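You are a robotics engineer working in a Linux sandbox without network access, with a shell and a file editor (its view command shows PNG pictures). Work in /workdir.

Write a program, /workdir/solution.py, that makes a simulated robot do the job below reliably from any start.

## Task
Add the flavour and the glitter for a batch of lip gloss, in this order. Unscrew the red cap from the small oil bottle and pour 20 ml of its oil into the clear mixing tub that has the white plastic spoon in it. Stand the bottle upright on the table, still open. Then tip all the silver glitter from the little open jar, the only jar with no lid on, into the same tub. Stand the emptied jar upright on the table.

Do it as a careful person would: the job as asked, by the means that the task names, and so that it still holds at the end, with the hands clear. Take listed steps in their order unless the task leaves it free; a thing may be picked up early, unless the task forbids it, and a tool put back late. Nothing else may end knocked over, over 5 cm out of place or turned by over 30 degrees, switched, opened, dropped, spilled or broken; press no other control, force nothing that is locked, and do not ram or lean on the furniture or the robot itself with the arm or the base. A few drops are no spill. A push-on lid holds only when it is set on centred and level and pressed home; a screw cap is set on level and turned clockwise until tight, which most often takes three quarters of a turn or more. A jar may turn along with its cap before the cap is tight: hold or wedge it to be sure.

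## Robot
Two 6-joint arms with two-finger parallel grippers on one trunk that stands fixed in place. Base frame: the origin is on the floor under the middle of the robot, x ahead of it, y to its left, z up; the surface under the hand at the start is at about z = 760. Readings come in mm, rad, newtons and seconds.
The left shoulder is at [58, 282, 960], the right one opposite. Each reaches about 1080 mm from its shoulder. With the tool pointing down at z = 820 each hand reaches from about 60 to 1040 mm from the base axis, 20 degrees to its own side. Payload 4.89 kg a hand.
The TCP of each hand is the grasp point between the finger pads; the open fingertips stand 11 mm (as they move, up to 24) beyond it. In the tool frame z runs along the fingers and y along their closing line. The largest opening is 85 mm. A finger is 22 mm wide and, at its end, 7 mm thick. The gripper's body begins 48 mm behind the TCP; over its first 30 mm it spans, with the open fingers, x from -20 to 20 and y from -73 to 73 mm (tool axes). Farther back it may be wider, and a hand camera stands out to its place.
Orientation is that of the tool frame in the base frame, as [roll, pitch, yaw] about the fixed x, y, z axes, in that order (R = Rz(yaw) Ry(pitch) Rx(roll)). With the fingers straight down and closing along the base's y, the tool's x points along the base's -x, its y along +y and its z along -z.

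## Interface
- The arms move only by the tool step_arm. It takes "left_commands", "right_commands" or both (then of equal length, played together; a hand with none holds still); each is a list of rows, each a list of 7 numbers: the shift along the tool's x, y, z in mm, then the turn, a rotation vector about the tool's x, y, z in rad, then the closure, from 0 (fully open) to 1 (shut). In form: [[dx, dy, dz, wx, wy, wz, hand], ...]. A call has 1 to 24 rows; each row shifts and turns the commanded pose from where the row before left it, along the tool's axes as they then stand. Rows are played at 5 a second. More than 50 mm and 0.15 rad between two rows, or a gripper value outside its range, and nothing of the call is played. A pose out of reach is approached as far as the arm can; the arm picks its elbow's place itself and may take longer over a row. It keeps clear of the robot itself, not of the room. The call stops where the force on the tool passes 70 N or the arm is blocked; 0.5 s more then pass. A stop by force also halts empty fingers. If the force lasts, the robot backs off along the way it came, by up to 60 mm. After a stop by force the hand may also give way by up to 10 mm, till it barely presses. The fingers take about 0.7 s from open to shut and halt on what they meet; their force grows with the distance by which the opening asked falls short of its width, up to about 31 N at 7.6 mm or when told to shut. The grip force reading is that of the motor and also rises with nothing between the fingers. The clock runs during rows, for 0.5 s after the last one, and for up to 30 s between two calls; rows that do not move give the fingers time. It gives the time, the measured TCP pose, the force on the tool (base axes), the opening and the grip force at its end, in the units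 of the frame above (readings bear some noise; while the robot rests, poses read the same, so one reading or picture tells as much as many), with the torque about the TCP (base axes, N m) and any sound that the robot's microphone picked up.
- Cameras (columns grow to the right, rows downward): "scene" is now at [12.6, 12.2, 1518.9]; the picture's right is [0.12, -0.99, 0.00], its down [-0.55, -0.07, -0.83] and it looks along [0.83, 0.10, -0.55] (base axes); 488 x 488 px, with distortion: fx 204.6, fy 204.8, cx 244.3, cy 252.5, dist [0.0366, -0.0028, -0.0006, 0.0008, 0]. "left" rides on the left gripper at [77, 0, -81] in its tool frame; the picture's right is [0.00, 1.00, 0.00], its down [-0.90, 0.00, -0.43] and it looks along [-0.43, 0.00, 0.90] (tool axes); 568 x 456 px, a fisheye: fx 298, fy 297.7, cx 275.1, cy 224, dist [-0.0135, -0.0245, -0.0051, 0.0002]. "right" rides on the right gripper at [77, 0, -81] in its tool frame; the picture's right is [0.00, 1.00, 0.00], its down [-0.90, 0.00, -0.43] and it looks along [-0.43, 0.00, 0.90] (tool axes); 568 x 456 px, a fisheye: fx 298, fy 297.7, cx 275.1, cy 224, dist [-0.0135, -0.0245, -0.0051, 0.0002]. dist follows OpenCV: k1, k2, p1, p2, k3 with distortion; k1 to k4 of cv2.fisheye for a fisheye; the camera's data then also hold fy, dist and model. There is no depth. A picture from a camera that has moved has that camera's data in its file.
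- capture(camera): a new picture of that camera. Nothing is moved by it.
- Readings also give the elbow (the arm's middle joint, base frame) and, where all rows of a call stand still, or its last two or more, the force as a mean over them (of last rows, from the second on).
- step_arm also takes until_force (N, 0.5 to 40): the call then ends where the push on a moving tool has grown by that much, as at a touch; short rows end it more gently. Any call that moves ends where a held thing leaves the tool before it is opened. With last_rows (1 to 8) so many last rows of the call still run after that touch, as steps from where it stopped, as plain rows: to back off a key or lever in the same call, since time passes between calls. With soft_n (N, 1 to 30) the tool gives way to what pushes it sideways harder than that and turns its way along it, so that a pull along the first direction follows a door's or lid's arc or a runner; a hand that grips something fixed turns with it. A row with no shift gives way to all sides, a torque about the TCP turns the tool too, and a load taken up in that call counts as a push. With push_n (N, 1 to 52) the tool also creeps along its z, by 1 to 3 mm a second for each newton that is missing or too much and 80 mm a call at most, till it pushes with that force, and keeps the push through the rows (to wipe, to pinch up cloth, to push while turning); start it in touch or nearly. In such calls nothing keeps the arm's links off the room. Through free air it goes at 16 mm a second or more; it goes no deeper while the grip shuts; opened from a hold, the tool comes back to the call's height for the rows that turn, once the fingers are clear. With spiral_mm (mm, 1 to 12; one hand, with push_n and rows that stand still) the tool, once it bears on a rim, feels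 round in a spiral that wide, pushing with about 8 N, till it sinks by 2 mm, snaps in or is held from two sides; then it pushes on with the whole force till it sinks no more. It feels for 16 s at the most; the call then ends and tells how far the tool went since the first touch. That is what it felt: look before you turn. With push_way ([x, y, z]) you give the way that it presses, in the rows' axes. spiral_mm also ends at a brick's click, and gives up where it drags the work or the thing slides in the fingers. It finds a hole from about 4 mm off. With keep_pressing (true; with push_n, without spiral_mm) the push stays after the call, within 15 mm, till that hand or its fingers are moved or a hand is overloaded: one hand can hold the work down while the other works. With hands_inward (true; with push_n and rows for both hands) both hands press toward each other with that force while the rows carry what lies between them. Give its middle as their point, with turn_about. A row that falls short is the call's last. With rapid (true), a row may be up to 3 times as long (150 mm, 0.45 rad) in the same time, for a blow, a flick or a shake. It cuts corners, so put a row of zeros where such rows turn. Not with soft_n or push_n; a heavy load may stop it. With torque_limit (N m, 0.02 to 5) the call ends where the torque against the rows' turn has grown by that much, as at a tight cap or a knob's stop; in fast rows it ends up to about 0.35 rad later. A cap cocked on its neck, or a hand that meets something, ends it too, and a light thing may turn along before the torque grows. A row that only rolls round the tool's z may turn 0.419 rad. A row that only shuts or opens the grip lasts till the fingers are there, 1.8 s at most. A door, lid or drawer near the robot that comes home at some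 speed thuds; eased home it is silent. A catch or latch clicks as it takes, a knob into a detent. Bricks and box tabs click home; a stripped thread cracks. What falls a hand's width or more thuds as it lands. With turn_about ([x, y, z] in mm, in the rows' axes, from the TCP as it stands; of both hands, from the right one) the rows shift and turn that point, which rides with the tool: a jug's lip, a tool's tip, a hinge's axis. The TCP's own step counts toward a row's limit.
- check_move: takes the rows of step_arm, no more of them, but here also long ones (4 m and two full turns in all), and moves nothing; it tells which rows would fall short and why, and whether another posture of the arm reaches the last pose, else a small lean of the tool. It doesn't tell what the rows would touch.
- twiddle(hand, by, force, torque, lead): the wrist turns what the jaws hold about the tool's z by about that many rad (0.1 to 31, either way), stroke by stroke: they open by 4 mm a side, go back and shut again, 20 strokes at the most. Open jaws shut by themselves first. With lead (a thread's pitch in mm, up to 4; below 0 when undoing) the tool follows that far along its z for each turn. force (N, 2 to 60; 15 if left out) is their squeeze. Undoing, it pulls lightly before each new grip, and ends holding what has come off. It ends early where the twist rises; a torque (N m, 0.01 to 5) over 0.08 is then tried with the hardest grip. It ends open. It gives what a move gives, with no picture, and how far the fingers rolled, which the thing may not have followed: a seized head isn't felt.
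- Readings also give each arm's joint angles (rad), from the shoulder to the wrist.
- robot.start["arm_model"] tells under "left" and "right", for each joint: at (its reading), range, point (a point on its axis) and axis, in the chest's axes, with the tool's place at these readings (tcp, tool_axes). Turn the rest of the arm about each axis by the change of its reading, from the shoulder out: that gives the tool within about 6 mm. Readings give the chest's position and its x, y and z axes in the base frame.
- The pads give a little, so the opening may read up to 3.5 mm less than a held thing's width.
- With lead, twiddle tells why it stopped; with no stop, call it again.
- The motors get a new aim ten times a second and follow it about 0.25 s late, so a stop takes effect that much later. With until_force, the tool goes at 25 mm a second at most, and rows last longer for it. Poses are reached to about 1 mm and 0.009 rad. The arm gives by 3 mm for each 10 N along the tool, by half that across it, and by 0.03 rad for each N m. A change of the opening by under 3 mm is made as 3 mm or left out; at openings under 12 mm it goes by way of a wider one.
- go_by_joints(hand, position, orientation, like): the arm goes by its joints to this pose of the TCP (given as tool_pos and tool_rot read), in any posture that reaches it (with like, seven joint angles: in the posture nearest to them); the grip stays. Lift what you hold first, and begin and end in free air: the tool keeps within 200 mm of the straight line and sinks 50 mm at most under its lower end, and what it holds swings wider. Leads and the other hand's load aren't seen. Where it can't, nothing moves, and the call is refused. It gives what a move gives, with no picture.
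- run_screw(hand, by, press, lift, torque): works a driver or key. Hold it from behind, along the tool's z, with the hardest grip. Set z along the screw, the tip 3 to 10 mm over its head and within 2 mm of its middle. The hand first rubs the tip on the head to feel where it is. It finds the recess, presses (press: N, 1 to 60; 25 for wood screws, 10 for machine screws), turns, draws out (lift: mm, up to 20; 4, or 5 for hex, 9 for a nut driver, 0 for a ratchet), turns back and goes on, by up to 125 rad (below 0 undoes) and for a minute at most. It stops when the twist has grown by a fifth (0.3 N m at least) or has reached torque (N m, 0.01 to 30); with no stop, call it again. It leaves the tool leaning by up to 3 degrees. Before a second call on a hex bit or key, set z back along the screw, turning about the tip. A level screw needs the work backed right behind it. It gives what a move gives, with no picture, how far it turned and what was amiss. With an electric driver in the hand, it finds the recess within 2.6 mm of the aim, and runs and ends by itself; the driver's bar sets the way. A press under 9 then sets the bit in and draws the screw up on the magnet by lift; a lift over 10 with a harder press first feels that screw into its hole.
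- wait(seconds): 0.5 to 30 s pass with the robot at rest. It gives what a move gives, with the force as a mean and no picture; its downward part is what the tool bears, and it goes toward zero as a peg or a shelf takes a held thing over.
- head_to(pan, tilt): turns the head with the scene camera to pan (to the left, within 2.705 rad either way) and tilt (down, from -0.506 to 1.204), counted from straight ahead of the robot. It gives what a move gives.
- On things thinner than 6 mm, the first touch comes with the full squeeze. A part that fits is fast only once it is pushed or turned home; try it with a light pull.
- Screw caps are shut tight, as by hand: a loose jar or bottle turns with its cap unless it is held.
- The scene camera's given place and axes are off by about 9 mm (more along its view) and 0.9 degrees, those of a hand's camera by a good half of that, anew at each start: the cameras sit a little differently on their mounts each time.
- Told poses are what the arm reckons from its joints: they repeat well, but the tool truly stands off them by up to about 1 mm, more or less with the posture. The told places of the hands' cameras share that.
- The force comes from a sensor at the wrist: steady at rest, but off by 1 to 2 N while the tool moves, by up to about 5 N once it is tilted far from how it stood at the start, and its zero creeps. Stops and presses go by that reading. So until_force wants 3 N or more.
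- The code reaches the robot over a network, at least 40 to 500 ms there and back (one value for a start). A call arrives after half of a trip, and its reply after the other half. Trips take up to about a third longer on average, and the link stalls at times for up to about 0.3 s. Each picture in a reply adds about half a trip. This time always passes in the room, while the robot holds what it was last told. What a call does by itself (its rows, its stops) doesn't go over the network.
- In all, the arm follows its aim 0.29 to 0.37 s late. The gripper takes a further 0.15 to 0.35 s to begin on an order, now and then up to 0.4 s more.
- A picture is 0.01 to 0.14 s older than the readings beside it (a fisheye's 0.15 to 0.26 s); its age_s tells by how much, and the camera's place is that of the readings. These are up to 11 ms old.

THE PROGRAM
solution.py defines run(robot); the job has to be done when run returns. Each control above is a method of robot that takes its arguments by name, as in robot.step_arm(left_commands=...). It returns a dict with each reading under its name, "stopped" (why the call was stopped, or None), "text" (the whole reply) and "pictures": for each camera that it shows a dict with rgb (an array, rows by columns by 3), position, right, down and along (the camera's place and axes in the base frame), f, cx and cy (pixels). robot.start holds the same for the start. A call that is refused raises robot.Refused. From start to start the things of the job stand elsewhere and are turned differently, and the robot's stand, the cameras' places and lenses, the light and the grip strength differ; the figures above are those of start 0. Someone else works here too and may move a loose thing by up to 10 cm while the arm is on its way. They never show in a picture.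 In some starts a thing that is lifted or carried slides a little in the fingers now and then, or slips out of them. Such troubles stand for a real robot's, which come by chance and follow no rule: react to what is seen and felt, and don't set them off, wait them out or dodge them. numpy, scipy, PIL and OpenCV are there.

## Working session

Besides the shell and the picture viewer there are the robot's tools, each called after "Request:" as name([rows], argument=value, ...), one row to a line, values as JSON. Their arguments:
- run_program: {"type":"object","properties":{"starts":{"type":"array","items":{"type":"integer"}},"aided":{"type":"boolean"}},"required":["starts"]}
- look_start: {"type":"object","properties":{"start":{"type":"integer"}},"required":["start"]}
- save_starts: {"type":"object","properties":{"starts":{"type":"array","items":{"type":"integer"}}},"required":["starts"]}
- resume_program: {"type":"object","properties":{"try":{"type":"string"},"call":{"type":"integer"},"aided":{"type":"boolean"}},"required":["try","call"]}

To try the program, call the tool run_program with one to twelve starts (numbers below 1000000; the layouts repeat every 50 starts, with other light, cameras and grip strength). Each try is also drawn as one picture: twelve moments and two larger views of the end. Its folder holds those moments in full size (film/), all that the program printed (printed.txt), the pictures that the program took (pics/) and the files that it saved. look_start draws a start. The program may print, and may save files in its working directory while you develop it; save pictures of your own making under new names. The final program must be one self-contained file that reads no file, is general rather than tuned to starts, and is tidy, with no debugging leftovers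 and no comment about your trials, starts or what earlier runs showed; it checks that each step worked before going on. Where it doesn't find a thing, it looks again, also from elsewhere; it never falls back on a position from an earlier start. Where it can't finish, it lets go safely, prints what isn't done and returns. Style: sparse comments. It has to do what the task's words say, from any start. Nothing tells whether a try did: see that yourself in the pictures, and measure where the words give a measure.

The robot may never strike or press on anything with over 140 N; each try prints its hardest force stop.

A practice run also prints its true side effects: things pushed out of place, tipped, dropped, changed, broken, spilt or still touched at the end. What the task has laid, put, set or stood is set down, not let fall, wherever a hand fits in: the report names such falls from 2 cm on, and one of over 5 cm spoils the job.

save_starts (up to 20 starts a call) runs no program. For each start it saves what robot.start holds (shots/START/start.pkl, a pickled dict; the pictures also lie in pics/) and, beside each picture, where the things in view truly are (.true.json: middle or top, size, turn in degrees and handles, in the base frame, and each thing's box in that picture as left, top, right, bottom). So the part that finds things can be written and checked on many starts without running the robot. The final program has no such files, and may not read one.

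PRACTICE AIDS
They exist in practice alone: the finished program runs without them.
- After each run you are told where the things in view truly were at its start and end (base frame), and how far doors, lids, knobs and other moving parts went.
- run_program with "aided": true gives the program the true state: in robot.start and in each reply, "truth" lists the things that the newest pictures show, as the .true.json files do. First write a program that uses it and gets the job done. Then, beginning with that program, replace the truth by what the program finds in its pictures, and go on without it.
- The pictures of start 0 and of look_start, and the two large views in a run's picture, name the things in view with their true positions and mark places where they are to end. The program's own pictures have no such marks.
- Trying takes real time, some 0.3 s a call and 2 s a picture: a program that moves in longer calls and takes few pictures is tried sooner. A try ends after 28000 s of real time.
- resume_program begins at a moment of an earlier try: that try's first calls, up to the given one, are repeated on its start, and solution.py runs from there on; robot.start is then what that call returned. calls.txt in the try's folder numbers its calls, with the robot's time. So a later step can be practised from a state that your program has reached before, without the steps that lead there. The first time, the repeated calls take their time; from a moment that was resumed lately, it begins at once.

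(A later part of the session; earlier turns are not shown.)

```bash
cd /workdir && ls && cat mk.sh && wc -l src/* && cat src/c_job.py
```

```text
am.py
ana.py
bak
body.py
cam0.py
dev.py
inlog.sh
lib0.py
mk.sh
mont.py
pics
rect0.py
runs
shots
solution.py
src
start0
t1.py
t10.py
t11.py
t12.py
t13.py
t14.py
t15.py
t16.py
t17.py
t18.py
t19.py
t2.py
t20.py
t21.py
t22.py
t23.py
t24.py
t25.py
t26.pkl
t26.py
t27.py
t28.py
t29.py
t3.py
t4.py
t5.py
t6.py
t7.py
t8.py
t9.py
tr.py
x_fake.py
x_fake2.py
#!/bin/bash
# mk.sh [final|extra.py]: builds solution.py
cd /workdir
if [ "$1" = final ]; then cat src/a_see.py src/b_move.py src/c_job.py > solution.py
else cat src/a_see.py src/b_move.py src/c_job.py $1 src/z_dev.py > solution.py; fi
python3 -c "import ast;ast.parse(open('solution.py').read())"; wc -l solution.py
  400 src/a_see.py
  224 src/b_move.py
  544 src/c_job.py
   46 src/z_dev.py
 1214 total


# ---------------------------------------------------------------- the job

OIL_GRAMS = 20 * 0.92
# The open bottle's weight once the oil has stopped running at a tilt.
WEIGHTS = (19.5, 22.0, 28.0, 32.0, 38.2, 41.6, 45.3, 54.0)
TILTS = (110.0, 102.0, 96.0, 93.0, 89.0, 87.0, 85.0, 80.0)
EMPTYING_TILT = 141.0
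POUR_PITCH = 8.0
TUB_RADIUS = 82.0
WORK_PLACE = np.array([650.0, 220.0, TABLE])
HOLDING_AZIMUTH = -25.0
CAP_GRIP_AXES = frame(HOLDING_AZIMUTH + 180, 90)
HOME = {"left": np.array([560.0, 430.0, 1050.0]), "right": np.array([560.0, -430.0, 1050.0])}


class Thing:
    """Something round that stands on its foot, or is held from the side."""

    def __init__(self, name, radius, height, grip_height, grip_short, slack, pitch):
        self.name, self.radius, self.height, self.width = name, radius, height, 2 * radius - 1.5
        self.grip_height, self.grip_short, self.slack, self.pitch = grip_height, grip_short, slack, pitch
        self.foot = None
        self.foot_in_hand = self.axis_in_hand = None

    def note_hold(self, hand, foot, axis):
        self.foot_in_hand = (foot - hand.position) @ hand.axes * [1, 0, 1]
        self.axis_in_hand = unit(axis @ hand.axes * [1, 0, 1])

    def held_pitch(self):
        return np.degrees(np.arctan2(-self.axis_in_hand[2], self.axis_in_hand[0]))

    def has_slid(self):
        short, _, below = frame(0, self.held_pitch()) @ self.foot_in_hand
        return abs(below + self.grip_height) > self.slack or abs(short - self.grip_short) > 11

    def sits_well(self):
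        return abs(self.held_pitch() - self.pitch) < 7 and not self.has_slid()

    def held_at(self, hand):
        return hand.position + hand.axes @ self.foot_in_hand, hand.axes @ self.axis_in_hand

    def standing_pose(self, spot, azimuth):
        axes = frame(azimuth, self.held_pitch())
        return spot - axes @ self.foot_in_hand, axes


class Job:
    def __init__(self, robot):
        self.start = robot.start
        readings = dict(robot.start)
        self.left, self.right = Hand(robot, readings, "left"), Hand(robot, readings, "right")
        self.bottle = Thing("bottle", BOTTLE_RADIUS, BOTTLE_HEIGHT, grip_height=45, grip_short=0, slack=12, pitch=17)
        self.jar = Thing("jar", JAR_RADIUS, JAR_HEIGHT, grip_height=22, grip_short=5, slack=7, pitch=27)
        self.capped = True
        self.cap = self.tub = self.display = self.spots = None
        self.full_weight = self.weight = self.tilt = None

    # Finding things

    def look_at(self, hand, place, offset=0.0, distance=300.0):
        for pitch in (50, 40, 30, 65) if hand.camera_above else (60, 50, 40, 75):
            pose = aimed_at(place, distance, frame(hand.arm.azimuth_to(place) + offset, pitch, hand.camera_above))
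            pose[0][2] = max(pose[0][2], TRAVEL_HEIGHT)
            if hand.arm.reaches([pose], hand.angles) and hand.can_go([pose]):
                hand.travel(*pose)
                break
        return hand.look()

    def search(self, hand, name, finder, near):
        """Looks at a place and around it, from changing sides, until the finder has a result."""
        for shift, offset in (((0, 0), 0), ((0, 0), 25), ((0, 0), -25), ((0, 170), 0), ((0, -170), 0),
                              ((-150, 0), 0), ((120, 0), 0)):
            found = finder(self.look_at(hand, near + [*shift, 0], offset))
            if found is not None:
                return found
        raise Trouble(f"the {name} can't be found")

    def park(self, hand):
        hand.travel(HOME[hand.side], frame(0, 30) if hand.camera_above else frame(0, 70, False))

    def survey(self):
        views = [View(self.start["pictures"][hand.side], hand.mount) for hand in (self.left, self.right)]

        def noting(finder):
            return lambda view: views.append(view) or finder(view)

        self.display = self.search(self.left, "scale", noting(find_display), np.array([850.0, 380.0, TABLE]))
        self.tub = self.search(self.right, "mixing tub", noting(find_tub), np.array([900.0, 0.0, TABLE + 50]))
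        jar = agreed(map(find_jar, views))
        self.jar.foot = self.search(self.right, "glitter jar", noting(lambda view: find_jar(view, least=0.7)),
                                    np.array([680.0, -80.0, TABLE]) if jar is None else jar)[0]
        self.park(self.right)
        self.spots = bare_spots(views)
        cap = agreed(map(find_cap, views))
        if cap is None:
            cap = self.search(self.left, "oil bottle", find_cap, WORK_PLACE)[0]
        self.calibrate(self.left, cap)
        self.left.move(at_height(self.left.position, TABLE + 270))
        self.left.take_side_posture()

    def sight_cap(self, hand, guess):
        """Pictures of the cap with the camera all round it and then near; fewer where it gets lost."""
        top, sightings = at_height(guess, TABLE + CAP_TOP), []
        hand.travel(*aimed_at(top, 130, rolled(frame(hand.arm.azimuth_to(top), 70, False), -1.3)))
        for step in range(4):
            if step in (1, 2):
                hand.roll(1.3)
            elif step == 3:
                hand.move(*aimed_at(top, 45, hand.axes))
            view = hand.look()
            found = find_cap(view, top)
            if found is None or level_distance(found[0], top) > 40:
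                break
            top = view.to_level(found[0], TABLE + CAP_TOP)
            sightings.append((view.picture, (found[0] - view.position) @ view.axes))
        return sightings

    def calibrate(self, hand, guess):
        """Finds out how the hand's camera sits from views of the red cap, and where the bottle stands."""
        for _ in range(4):
            sightings = self.sight_cap(hand, guess)
            if len(sightings) == 4:
                mount, top, miss = solve_mount(sightings)
                if miss < 3:
                    hand.mount, self.bottle.foot = mount, at_height(top, TABLE)
                    return
            guess = self.search(hand, "oil bottle", find_cap, at_height(guess, TABLE))[0]
        raise Trouble("the red cap can't be seen clearly")

    def locate(self, thing, view):
        """Where the thing stands, near where it was last; None if the picture doesn't show it there."""
        if thing is self.jar:
            found = (find_jar(view, around(thing.foot, 150), least=0.62, full=False)
                     or find_jar(view, around(thing.foot, 40), full=False))
            return found and found[0]
        if self.capped:
            top, height = (find_cap(view, thing.foot) or [None])[0], CAP_TOP
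        else:
            top, height = find_collar(view, thing.foot), COLLAR_TOP
        return None if top is None else at_height(view.to_level(top, thing.foot[2] + height), thing.foot[2])

    def scale_middle(self):
        middle, azimuth = self.display
        return middle + DISPLAY_TO_MIDDLE * heading(azimuth)

    def obstacles(self, but=None):
        found = [(at_height(self.tub, TABLE + SPOON_TOP), TUB_RADIUS + 12), (self.scale_middle(), 135.0)]
        found += [(thing.foot + (thing.height + 3) * UP, thing.radius) for thing in (self.bottle, self.jar)
                  if thing is not but and thing not in (self.left.held, self.right.held)]
        return found + ([] if self.cap is None else [(self.cap, CAP_RADIUS)])

    def free_spot(self, wish, fits):
        """The bare place nearest to the wish that leaves room to work and passes the test."""
        spots = self.spots[np.argsort(np.linalg.norm(self.spots - wish, axis=1))]
        for room in (120.0, 60.0):
            free = np.all([np.linalg.norm(spots[:, :2] - top[:2], axis=1) > min(radius, 90) + room
                           for top, radius in self.obstacles()], 0)
            for spot in spots[free][:1500:5]:
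                if fits(spot):
                    return spot
        raise Trouble("there is no free place on the table")

    # Taking and standing things

    def grasp_poses(self, thing, foot, axes):
        grip = foot + thing.grip_height * UP - thing.grip_short * unit(at_height(axes[:, 2], 0))
        return [aimed_at(grip, back, axes) for back in (140, 95, 50, 25, 0)]

    def grasp_gap(self, hand, thing, foot, axes):
        """The room that the open hand has on its way to the thing; very low where the arm can't go there."""
        poses = self.grasp_poses(thing, foot, axes)
        gap = clearance(poses, hand_balls(85), self.obstacles(but=thing))
        return gap if gap < -5 or hand.arm.reaches(poses[::4], SIDE_POSTURE) and hand.can_go(poses[::2]) else -1000.0

    def grasp_axes(self, hand, thing):
        best, best_gap = None, -5.0
        for pitch in thing.pitch + np.array([0, 10, 20]):
            for offset in (0, 15, -15, 30, -30, 45, -45):
                axes = frame(hand.arm.azimuth_to(thing.foot) + offset, pitch)
                gap = self.grasp_gap(hand, thing, thing.foot, axes)
                if gap > 10:
                    return axes
                if gap > best_gap:
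                    best, best_gap = axes, gap
        if best is None:
            raise Trouble(f"the hand has no way to the {thing.name}")
        return best

    def close_in(self, hand, thing, axes):
        """Goes up to the thing in stages, looking at each; backs out and gives False if it isn't where it was."""
        for stage, limit in ((0, 25), (2, 14), (4, 9)):
            pose = self.grasp_poses(thing, thing.foot, axes)[stage]
            if np.linalg.norm(pose[0] - hand.position) > 110 or stage == 0 and hand.position[2] > pose[0][2] + 30:
                hand.travel(*pose)
            else:
                hand.move(*pose, step=25)
            foot = self.locate(thing, hand.look())
            if foot is None or level_distance(foot, thing.foot) > limit:
                hand.move(self.grasp_poses(thing, thing.foot, axes)[0][0], step=25)
                if foot is None:
                    foot = self.search(hand, thing.name, lambda view: self.locate(thing, view), thing.foot)
                thing.foot = foot
                return False
            thing.foot = foot
        return True

    def grasp(self, hand, thing):
        if hand.width < 80:
            hand.grip(OPEN)
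        for _ in range(5):
            axes = self.grasp_axes(hand, thing)
            if self.close_in(hand, thing, axes):
                hand.grip(SHUT)
                if abs(hand.width - thing.width) < 4:
                    hand.held = thing
                    thing.note_hold(hand, thing.foot, UP)
                    return
                hand.grip(OPEN)
                hand.move(hand.position - 140 * axes[:, 2], step=25)
        raise Trouble(f"the {thing.name} can't be gripped")

    def take(self, hand, thing):
        """Picks the thing up from the side; where it sits badly in the fingers, stands it down and grips it anew."""
        for _ in range(6):
            if hand.held is None:
                self.grasp(hand, thing)
            at_its_place = np.linalg.norm(thing.held_at(hand)[0] - thing.foot) < 10
            if at_its_place:
                hand.move(hand.position + 30 * UP, step=8)
            self.check_hold(hand)
            if thing.sits_well():
                return
            if at_its_place and thing.has_slid():
                self.stand(hand, thing.foot, azimuth_of(hand.axes[:, 2]))
            else:
                self.stand(hand, *self.standing_place(hand))
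            self.release(hand)
        raise Trouble(f"the {thing.name} doesn't stay put in the fingers")

    def check_hold(self, hand):
        """Looks how the held thing sits in the fingers, as it may have slid; gives that picture."""
        thing, view = hand.held, hand.look()
        if thing is self.bottle and hand.width < thing.width - 5:  # caught by its neck
            thing.foot_in_hand = -COLLAR_TOP * thing.axis_in_hand
            return view
        foot, axis = thing.held_at(hand)
        if thing is self.jar:
            height, image, shape, slide, hinge = JAR_RING_TOP, view.darkness(), JAR_RING_SHAPE, 20, None
        else:
            height, shape = (CAP_TOP, CAP_SHAPE) if self.capped else (COLLAR_TOP, COLLAR_SHAPE)
            image, slide, hinge = view.redness(), 32, None if self.capped else hand.axes[:, 1]
        found = fit_held(view, image, foot + height * axis, shape, axis, hand.axes, slide, hinge)
        if found is not None:
            top, axis = found
            thing.note_hold(hand, top - height * axis, axis)
        return view

    def standing_place(self, hand):
        """A free spot in the front of the table for the held thing, and the azimuth to come from."""
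        thing = hand.held

        def fits(spot):
            return self.grasp_gap(hand, thing, spot, frame(hand.arm.azimuth_to(spot), thing.pitch)) > 10

        spot = self.free_spot(thing.foot if thing is self.jar else WORK_PLACE + [0, 60, 0], fits)
        return spot, hand.arm.azimuth_to(spot)

    def touch_down(self, hand, level):
        """Lowers the hand until what it holds bears on something, which should be about when it is at the level."""
        for _ in range(2):
            if not hand.move(at_height(hand.position, level - 25), step=2.5, until_force=3.5):
                raise Trouble("nothing is felt where the table should be")
            if hand.position[2] < level + 4:
                break

    def hover(self, hand, spot, azimuth):
        hand.travel(*hand.held.standing_pose(spot + 50 * UP, azimuth))
        return self.check_hold(hand)

    def stand(self, hand, spot, azimuth):
        thing = hand.held
        if level_distance(thing.held_at(hand)[0], spot) > 15:
            self.hover(hand, spot, azimuth)
        position, axes = thing.standing_pose(spot, azimuth)
        hand.move(at_height(position, min(position[2] + 25, hand.position[2])), axes, step=15)
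        self.touch_down(hand, position[2])
        thing.foot = at_height(thing.held_at(hand)[0], spot[2])
        thing.note_hold(hand, thing.foot, UP)

    def release(self, hand):
        """Lets go, backs off and sees that the thing stands; gives that picture."""
        thing, hand.held = hand.held, None
        hand.grip(OPEN)
        hand.move(hand.position - 140 * hand.axes[:, 2], step=30)
        view = hand.look()
        foot = self.locate(thing, view)
        if foot is None:
            back = hand.position, hand.axes
            foot = self.search(hand, f"{thing.name}, upright,", lambda other: self.locate(thing, other), thing.foot)
            hand.travel(*back)
        thing.foot = foot
        return view

    # The cap

    def hold_for_opening(self):
        left, right, bottle = self.left, self.right, self.bottle
        axes = frame(HOLDING_AZIMUTH, bottle.pitch)

        def fits(spot):
            return (self.grasp_gap(left, bottle, spot, axes) > 15
                    and right.arm.reaches([(spot + 180 * UP, CAP_GRIP_AXES)], TOP_POSTURE))

        self.take(left, bottle)
        self.stand(left, self.free_spot(WORK_PLACE, fits), HOLDING_AZIMUTH)
        left.held = None
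        left.grip(0.35)
        left.move(*self.grasp_poses(bottle, bottle.foot, axes)[-1], step=8)
        left.grip(SHUT)
        if abs(left.width - bottle.width) > 4:
            raise Slipped("the bottle isn't between the fingers")
        left.held = bottle

    def unscrew(self):
        right = self.right
        grip = self.bottle.foot + (CAP_TOP + 10.5) * UP
        loose, swing, rise = 0.55, 0.75, 0.7
        right.closure = loose
        right.follow([(grip + 40 * UP, CAP_GRIP_AXES), (grip + 30 * UP, rolled(CAP_GRIP_AXES, swing))])
        for stroke in range(12):
            right.move(grip + stroke * rise * UP, rolled(CAP_GRIP_AXES, swing), step=15)
            right.grip(SHUT)
            if abs(right.width - 2 * CAP_RADIUS) > 3.5:
                raise Trouble("the fingers missed the cap")
            right.roll(-2 * swing, rise, spin=0.26)
            if stroke >= 4 and not right.move(right.position + 14 * UP, step=2.5, until_force=6):
                return
            right.grip(loose)
            right.roll(2 * swing)
        raise Trouble("the cap doesn't come off")

    def lay_cap(self):
        left, right, axes = self.left, self.right, CAP_GRIP_AXES
        holder = [(at_height(left.position - back * heading(HOLDING_AZIMUTH), TABLE + 200), 60.0)
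                  for back in (0, 90, 180, 270)]

        def fits(spot):
            poses = [(spot + height * UP, axes) for height in (25, 140)]
            return (clearance(poses, hand_balls(45), self.obstacles() + holder) > 15
                    and right.arm.reaches(poses, right.angles))

        spot = self.free_spot(self.bottle.foot + 170 * heading(HOLDING_AZIMUTH - 70), fits)
        right.follow([(at_height(right.position, TABLE + 140), right.axes), (spot + 140 * UP, axes),
                      (spot + 33 * UP, axes)])
        if abs(right.width - 2 * CAP_RADIUS) > 3.5:
            raise Slipped("the cap is no longer between the fingers")
        self.touch_down(right, TABLE + 24)
        self.cap = spot + 15 * UP
        right.grip(0.4)

    def uncap(self):
        right = self.right
        self.hold_for_opening()
        self.calibrate(right, self.bottle.foot)
        self.bottle.note_hold(self.left, self.bottle.foot, UP)
        for _ in range(3):
            try:
                self.unscrew()
                self.lay_cap()
                break
            except Slipped:
                print("The cap slipped out of the fingers.")
                right.grip(0.4)
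                right.move(at_height(right.position, TRAVEL_HEIGHT))
                if find_collar(self.left.look(), self.bottle.foot) is not None:
                    break
        else:
            raise Trouble("the cap keeps slipping")
        self.capped, right.closure = False, OPEN
        right.travel(HOME["right"] + [60, 150, 0], CAP_GRIP_AXES)
        right.take_side_posture()

    # Pouring

    def pour_poses(self, thing, azimuth, way, short, tilts):
        """Poses that roll the held thing to the tilts, its mouth over the tub and all else just clear of it."""
        axes, axis = frame(azimuth, POUR_PITCH), thing.axis_in_hand
        mouth = thing.foot_in_hand + thing.height * axis
        body = [[*(thing.foot_in_hand + along * axis), thing.radius + 3] for along in (12, thing.height / 2)]
        balls = np.vstack([hand_balls(thing.width), body])
        poses = []
        for tilt in np.radians(tilts):
            roll = np.arccos(np.clip((np.cos(tilt) - axis[2] * axes[2, 2]) / (axis[0] * axes[2, 0]), -1, 1))
            turned = rolled(axes, way * roll)
            position = self.tub - short * heading(azimuth) - turned @ mouth
            centres = position + balls[:, :3] @ turned.T
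            outside = np.maximum(np.linalg.norm((centres - self.tub)[:, :2], axis=1) - balls[:, 3] - TUB_RADIUS, 0)
            floor = np.maximum(TABLE + SPOON_TOP + 6 - outside, TABLE + 45)
            poses.append((position + np.max(floor + balls[:, 3] - centres[:, 2]) * UP, turned))
        return poses

    def plan_pour(self, hand, tilts):
        way = 1 if hand is self.left else -1
        for short in (10, 22, 32):
            for offset in (0, 10, -10, 20, -20):
                poses = self.pour_poses(hand.held, hand.arm.azimuth_to(self.tub) + offset, way, short, tilts)
                if hand.arm.reaches(poses[:-1:4] + poses[-1:], SIDE_POSTURE):
                    return poses
        raise Trouble("the tub is out of reach")

    def watch_tub(self, watcher):
        def finder(view):
            return find_tub(view, around(self.tub, 230))

        view = self.look_at(watcher, self.tub, 35 if watcher is self.right else -35, 250.0)
        found = finder(view)
        self.tub = self.search(watcher, "mixing tub", finder, self.tub) if found is None else found

    def come_over_tub(self, hand, thing, watcher, tilts):
        """Brings the thing over the tub, not yet running, and gives the poses for the tilts."""
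        for _ in range(6):
            self.take(hand, thing)
            self.watch_tub(watcher)
            position, axes = self.plan_pour(hand, tilts)[0]
            hand.travel(position + 35 * UP, axes)
            self.check_hold(hand)
            if thing.sits_well():
                poses = self.plan_pour(hand, tilts)
                hand.follow(poses[:4], step=20)
                found = find_tub(watcher.look(), around(self.tub, 230))
                if found is not None and level_distance(found, self.tub) < 20:
                    return poses
                hand.follow(poses[3::-1])
                self.park(hand)
            self.park(watcher)
        raise Trouble(f"the {thing.name} can't be brought safely over the tub")

    def weigh(self):
        left, bottle = self.left, self.bottle

        def display(view):
            return find_display(view, around(self.display[0], 170), 1.0)

        def reading(view):
            found = display(view)
            found = found and find_display(view, around(found[0], 70), 0.75)
            self.display = found or self.display
            grams = found and read_grams(view, *found)
            return grams if grams and grams >= 15 else None

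        self.take(left, bottle)
        middle, azimuth = self.display
        left.travel(at_height(middle, TRAVEL_HEIGHT) - 210 * heading(azimuth + 42), frame(azimuth - 5, bottle.pitch))
        self.display = display(left.look()) or self.search(left, "scale", display, middle)
        self.stand(left, self.scale_middle(), self.display[1] - 5)
        return reading(self.release(left)) or self.search(left, "scale's reading", reading, self.display[0])

    def pour_oil(self):
        left = self.left
        if self.full_weight is None:
            self.full_weight = self.weight = self.weigh()
        for _ in range(6):
            if self.weight is None:
                self.weight = self.weigh()
            poured = self.full_weight - self.weight
            if poured > OIL_GRAMS - 1:
                print(f"Oil poured: {poured} g by the scale, about {poured / OIL_GRAMS * 20:.0f} ml.")
                return
            begins, ends = np.interp([self.weight, self.full_weight - OIL_GRAMS], WEIGHTS, TILTS)
            tilt = ends if self.tilt is None else self.tilt + ends - begins
            tilts = np.r_[10, 25, 40, 50, np.arange(57, begins - 8, 7), np.arange(begins - 6, tilt, 1.5), tilt]
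            poses = self.come_over_tub(left, self.bottle, self.right, tilts)
            self.weight, self.tilt = None, tilt
            left.follow(poses[4:])
            left.move(*poses[-1])
            left.wait(7)
            left.follow(poses[-4:3:-3] + poses[3::-1])
        raise Trouble("the oil doesn't run as it should")

    def put_down(self, hand, thing):
        if hand.held is None:
            self.take(hand, thing)
        self.stand(hand, *self.standing_place(hand))
        self.release(hand)
        self.park(hand)

    def stand_bottle(self):
        self.park(self.right)
        self.put_down(self.left, self.bottle)

    def pour_glitter(self):
        right, jar = self.right, self.jar
        tilts = np.r_[20, 35, 50, 62, np.arange(70, 95, 7), np.arange(95, EMPTYING_TILT, 3), EMPTYING_TILT]
        for _ in range(3):
            poses = self.come_over_tub(right, jar, self.left, tilts)
            right.follow(poses[4:])
            right.wait(2.5)
            right.follow(poses[-3:3:-2] + poses[3::-1])
            self.park(self.left)
            view = self.hover(right, *self.standing_place(right))
            if glitter_share(view, *jar.held_at(right)) < 0.02:
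                return
        raise Trouble("glitter is left in the jar")

    def stand_jar(self):
        self.put_down(self.right, self.jar)

    def let_go(self):
        """Stands down whatever is still held and takes the hands away."""
        for hand in (self.right, self.left):
            try:
                if hand.held is not None:
                    self.stand(hand, *self.standing_place(hand))
                    hand.held = None
                    hand.grip(OPEN)
                    hand.move(hand.position - 80 * hand.axes[:, 2], step=30)
                elif hand.closure != OPEN:
                    hand.grip(0.4)
                self.park(hand)
            except Trouble as trouble:
                print(f"While letting go: {trouble}.")


def run(robot):
    job = Job(robot)
    steps = [("find the things", job.survey), ("unscrew the cap", job.uncap), ("pour 20 ml of oil", job.pour_oil),
             ("stand the bottle on the table", job.stand_bottle), ("tip in the glitter", job.pour_glitter),
             ("stand the jar on the table", job.stand_jar)]
    slips = 0
    while steps:
        try:
            steps[0][1]()
            steps.pop(0)
        except Exception as trouble:
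            slips += 1
            if isinstance(trouble, Slipped) and slips <= 8:
                print(f"Trying again: {trouble}.")
                continue
            print(f"Stopped: {trouble}. Not done: {', '.join(name for name, _ in steps)}.")
            job.let_go()
            return
    print("Done.")
```

```bash
cd /workdir && cat src/b_move.py && cat src/z_dev.py
```

```text
# ---------------------------------------------------------------- moving

# Joint angles, without the fixed third one, with the hand's camera above and below the fingers.
SIDE_POSTURE = (0.0, 0.8, 1.5, 0.4, -1.2, 0.0)
TOP_POSTURE = (0.1, 0.4, 1.5, 1.9, 1.57, 0.0)
JOINTS = [0, 1, 3, 4, 5, 6]
OPEN, SHUT = 0.0, 1.0
TRAVEL_HEIGHT = TABLE + 170


class Trouble(Exception):
    """A step could not be done."""


class Slipped(Trouble):
    """The held thing has left the fingers, or nearly so."""


def frame(azimuth, pitch, camera_above=True):
    """Tool axes with the fingers pointing to the azimuth, by the pitch below level."""
    p = np.radians(pitch)
    z = heading(azimuth) * np.cos(p) - UP * np.sin(p)
    x = (heading(azimuth) * np.sin(p) + UP * np.cos(p)) * (1 if camera_above else -1)
    return np.column_stack([x, np.cross(z, x), z])


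def rolled(axes, angle):
    return axes @ turn([0, 0, angle])


def aimed_at(target, distance, axes):
    return target - distance * axes[:, 2], axes


def hand_balls(opening):
    """Balls that cover the hand: x, y, z in the tool frame, and radius."""
    finger, tip = opening / 2 + 4, 10 - opening / 8
    side = np.array([[0, finger, tip, 12], [0, (finger + 50) / 2, -28, 16], [0, 50, -62, 22],
                     [-38, 15, -101, 22], [82, 15, -101, 23]])
    middle = [[0, 0, -65, 24], [0, 0, -110, 39], [0, 0, -160, 42], [0, 0, -210, 45], [0, 0, -270, 62]]
    return np.vstack([side, side * [1, -1, 1, 1], middle])


def clearance(poses, balls, obstacles):
    """The least gap between the balls at these poses and upright cylinders (middle of the top, radius)."""
    centres = np.array([position + balls[:, :3] @ axes.T for position, axes in poses])
    gaps = [np.maximum(np.hypot(centres[..., 0] - top[0], centres[..., 1] - top[1]) - radius,
                       centres[..., 2] - top[2]) - balls[:, 3] for top, radius in obstacles]
    return float(np.min(gaps))


class Arm:
    """The kinematics of one arm."""

    def __init__(self, model, chest):
        self.rest = np.array(model["at"])[JOINTS]
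        self.limits = np.array(model["range"])[JOINTS] + [0.06, -0.06]
        self.points = np.array(model["point"])[JOINTS] + chest
        self.axes = unit(np.array(model["axis"])[JOINTS])
        self.tcp = np.array(model["tcp"]) + chest
        self.tool_axes = turn(rotvec_of(np.array(model["tool_axes"]).T))

    def azimuth_to(self, point):
        return azimuth_of(point - self.points[0])

    def forward(self, angles):
        rotation, shift, points, axes = np.eye(3), np.zeros(3), [], []
        for point, axis, change in zip(self.points, self.axes, angles - self.rest):
            points.append(rotation @ point + shift)
            axes.append(rotation @ axis)
            own = turn(axis * change)
            shift, rotation = shift + rotation @ (point - own @ point), rotation @ own
        return rotation @ self.tcp + shift, rotation @ self.tool_axes, np.array(points), np.array(axes)

    def solve(self, pose, angles):
        """Joint angles near the given ones that reach the pose well clear of limits and lock-ups, or None."""
        angles = np.array(angles, float)
        for _ in range(30):
            position, tool_axes, points, axes = self.forward(angles)
            error = np.r_[(pose[0] - position) / 300, rotvec_of(pose[1] @ tool_axes.T)]
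            if np.linalg.norm(error) < 2e-3:
                inside = np.all((self.limits[:, 0] < angles) & (angles < self.limits[:, 1]))
                return angles if inside and angles[2] > 0.3 and abs(np.sin(angles[4])) > 0.3 else None
            jacobian = np.r_[np.cross(axes, position - points).T / 300, axes.T]
            change = jacobian.T @ np.linalg.solve(jacobian @ jacobian.T + 1e-4 * np.eye(6), error)
            angles += change * min(1, 0.5 / np.abs(change).max())
        return None

    def reaches(self, poses, angles):
        """Whether the arm can pass through the poses in the posture of these angles."""
        bend = np.sign(angles[4])
        for pose in poses:
            angles = self.solve(pose, angles)
            if angles is None or np.sign(angles[4]) != bend:
                return False
        return True


class Hand:
    """One arm with its gripper and camera. The readings are shared with the other hand."""

    def __init__(self, robot, readings, side):
        self.robot, self.readings, self.side = robot, readings, side
        self.arm = Arm(readings["arm_model"][side], np.array(readings["chest position"]))
        self.closure = OPEN
        self.mount = np.zeros(6)
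        self.held = None

    @property
    def position(self):
        return np.array(self.readings[self.side + "_tool_pos"])

    @property
    def axes(self):
        return Rotation.from_euler("xyz", self.readings[self.side + "_tool_rot"]).as_matrix()

    @property
    def angles(self):
        return np.array(self.readings[self.side + "_joint angles"])[JOINTS]

    @property
    def camera_above(self):
        return np.sin(self.angles[4]) < 0

    @property
    def width(self):
        return self.readings[self.side + "_grip_width"]

    def call(self, name, **arguments):
        try:
            reply = getattr(self.robot, name)(**arguments)
        except self.robot.Refused as refusal:
            raise Trouble(f"the {self.side} arm refused a move: {refusal}") from None
        self.readings.update(reply)
        if self.held and self.width < 12:
            thing, self.held = self.held, None
            raise Slipped(f"the {thing.name} slipped out of the fingers")
        return reply

    def look(self):
        return View(self.robot.capture(camera=self.side)["pictures"][self.side], self.mount)

    def wait(self, seconds):
        self.call("wait", seconds=seconds)

    def commands(self, rows):
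        return {self.side + "_commands": np.array(rows, float).tolist()}

    def play(self, rows, **options):
        """Plays rows; tells whether the touch asked for with until_force ended them."""
        for first in range(0, len(rows), 24):
            stopped = self.call("step_arm", **self.commands(rows[first:first + 24]), **options)["stopped"]
            if stopped and "left the tool" in stopped:
                self.wait(0.5)
                raise Slipped(f"the {self.side} hand's hold gave way")
            if stopped and "until_force" in options:
                return True
            if stopped:
                raise Trouble(f"the {self.side} arm was stopped: {stopped}")
        return False

    def follow(self, poses, step=45.0, spin=0.14, **options):
        position, axes, rows = self.position, self.axes, []
        for goal, goal_axes in poses:
            shift, rotvec = goal - position, rotvec_of(axes.T @ goal_axes)
            count = int(max(np.linalg.norm(shift) / step, np.linalg.norm(rotvec) / spin)) + 1
            rows += [[*shift @ axes @ turn(rotvec * k / count) / count, *rotvec / count, self.closure]
                     for k in range(count)]
            position, axes = goal, goal_axes
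        touched = self.play(rows, **options)
        if not touched and np.linalg.norm(self.position - position) > 15:
            raise Trouble(f"the {self.side} arm fell short of its goal")
        return touched

    def move(self, position, axes=None, **options):
        return self.follow([(position, self.axes if axes is None else axes)], **options)

    def route(self, position, axes):
        """Poses that lead up, over everything on the table, and down."""
        poses = [(position, axes)]
        if level_distance(position, self.position) > 15:
            if position[2] < TRAVEL_HEIGHT:
                poses.insert(0, (at_height(position, TRAVEL_HEIGHT), axes))
            if self.position[2] < TRAVEL_HEIGHT - 5:
                poses.insert(0, (at_height(self.position, TRAVEL_HEIGHT), self.axes))
        return poses

    def travel(self, position, axes):
        self.follow(self.route(position, axes), step=25 if self.held else 45)

    def can_go(self, poses):
        """Whether the arm can travel to the first pose and on through the others without meeting the robot."""
        path = [(self.position, self.axes), *self.route(*poses[0]), *poses[1:]]
        rows = [[*(goal - position) @ axes, *rotvec_of(axes.T @ goal_axes), self.closure]
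                for (position, axes), (goal, goal_axes) in zip(path, path[1:])]
        try:
            return "fall short" not in self.robot.check_move(**self.commands(rows))["text"]
        except self.robot.Refused:
            return False

    def roll(self, angle, rise=0.0, spin=0.4):
        """Rolls round the tool's z and draws back along it by the rise."""
        count = int(abs(angle) / spin) + 1
        self.play([[0, 0, -rise / count, 0, 0, angle / count, self.closure]] * count)

    def grip(self, closure):
        self.closure = closure
        self.play([[0, 0, 0, 0, 0, 0, closure]])

    def take_side_posture(self):
        """Swings the wrist over in free air, so that the camera is above the fingers."""
        outward = 1 if self.side == "left" else -1
        for x, y, azimuth in ((560, 550, 20), (660, 430, 40), (660, 330, 20), (560, 330, 40)):
            position, axes = np.array([x, outward * y, 1020.0]), frame(-outward * azimuth, 25)
            like = np.insert(self.arm.solve((position, axes), SIDE_POSTURE), 2, 0)
            with suppress(Trouble):
                self.call("go_by_joints", hand=self.side, position=position.tolist(), like=like.tolist(),
                          orientation=Rotation.from_matrix(axes).as_euler("xyz").tolist())
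            if self.camera_above:
                self.move(np.array([660, outward * 330, 1020.0]), frame(-outward * 25, 25))
                return
        raise Trouble(f"the {self.side} arm can't take up its working posture")


import pickle as _pk, traceback as _tb, time as _tm
_final_run = run
class _Spy:
    def __init__(s, robot):
        s._r, s.start, s.Refused, s._log, s._meta = robot, robot.start, robot.Refused, open('log.txt', 'w'), []
    def __getattr__(s, name):
        def f(**k):
            where = '>'.join(x.name for x in _tb.extract_stack()[:-1] if x.name not in ('run', 'call', 'play', 'follow', '<module>', '<lambda>', 'look'))
            where = where[max(where.find(x) for x in ('survey', 'uncap', 'pour_oil', 'stand_bottle', 'pour_glitter', 'stand_jar', 'let_go')):]
            r = getattr(s._r, name)(**k)
            if name == 'capture':
                h = k['camera']; job = _JOB[0]; hand = getattr(job, h, None); p = r['pictures'][h]
                s._meta.append(dict(where=where, cam=h, pic={a: b for a, b in p.items() if a != 'rgb'}, truth=r.get('truth'), mount=hand and hand.mount.copy(), pos=hand and hand.position, axes=hand and hand.axes))
                _pk.dump(s._meta, open('meta.pkl', 'wb'))
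                t = {x['name'][:4]: (x.get('centre'), x.get('tilt')) for x in r.get('truth') or [] if x['name'][:4] in ('cher', 'glit', 'mixi')}
                print(f"  PIC {len(s._meta)} {h} {where} {t}", file=s._log, flush=True)
            elif name != 'check_move':
                h = k.get('hand') or ('right' if 'right_commands' in k else 'left')
                extra = ''
                for hand in (_JOB[0].left, _JOB[0].right):
                    for x in (r.get('truth') or []) if hand.held else []:
                        if x['name'][:4] == {'bottle': 'cher', 'jar': 'glit'}[hand.held.name] and abs(x['centre'][1]) < 560:
                            ax = Rotation.from_euler('xyz', r[hand.side + '_tool_rot']).as_matrix()
                            extra += f" IN{((np.array(x['centre']) - r[hand.side + '_tool_pos']) @ ax).round().astype(int)}t{x['tilt']}"
                print(f"{r['time']:.1f}{extra} {h[0]} {where} n{len(k.get(h + '_commands', []))} {r[h + '_tool_pos']} w{r[h + '_grip_width']} F{r[h + '_force']} {(r['stopped'] or '')[:110]}", file=s._log, flush=True)
            return r
        return f
_JOB = []
def _trace(owner, name):
    f = owner[name] if isinstance(owner, dict) else getattr(owner, name)
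    def g(*a, **k):
        r = f(*a, **k); print('     =', name, r, file=_SPY[0]._log, flush=True); return r
    owner.__setitem__(name, g) if isinstance(owner, dict) else setattr(owner, name, g)
_SPY = []
def run(robot):
    np.set_printoptions(precision=3, suppress=True, linewidth=200)
    init = Job.__init__
    def spy_init(s, r): init(s, r); _JOB.append(s)
    Job.__init__ = spy_init
    _SPY.append(_Spy(robot))
    for n in ('find_cap', 'find_collar', 'find_jar', 'fit_held', 'find_tub', 'find_display', 'read_grams', 'glitter_share', 'solve_mount'): _trace(globals(), n)
    _final_run(_SPY[0])
    j = _JOB[0]
    print('t', j.left.readings['time'], 'weights', j.full_weight, j.weight, 'tilt', j.tilt)
```

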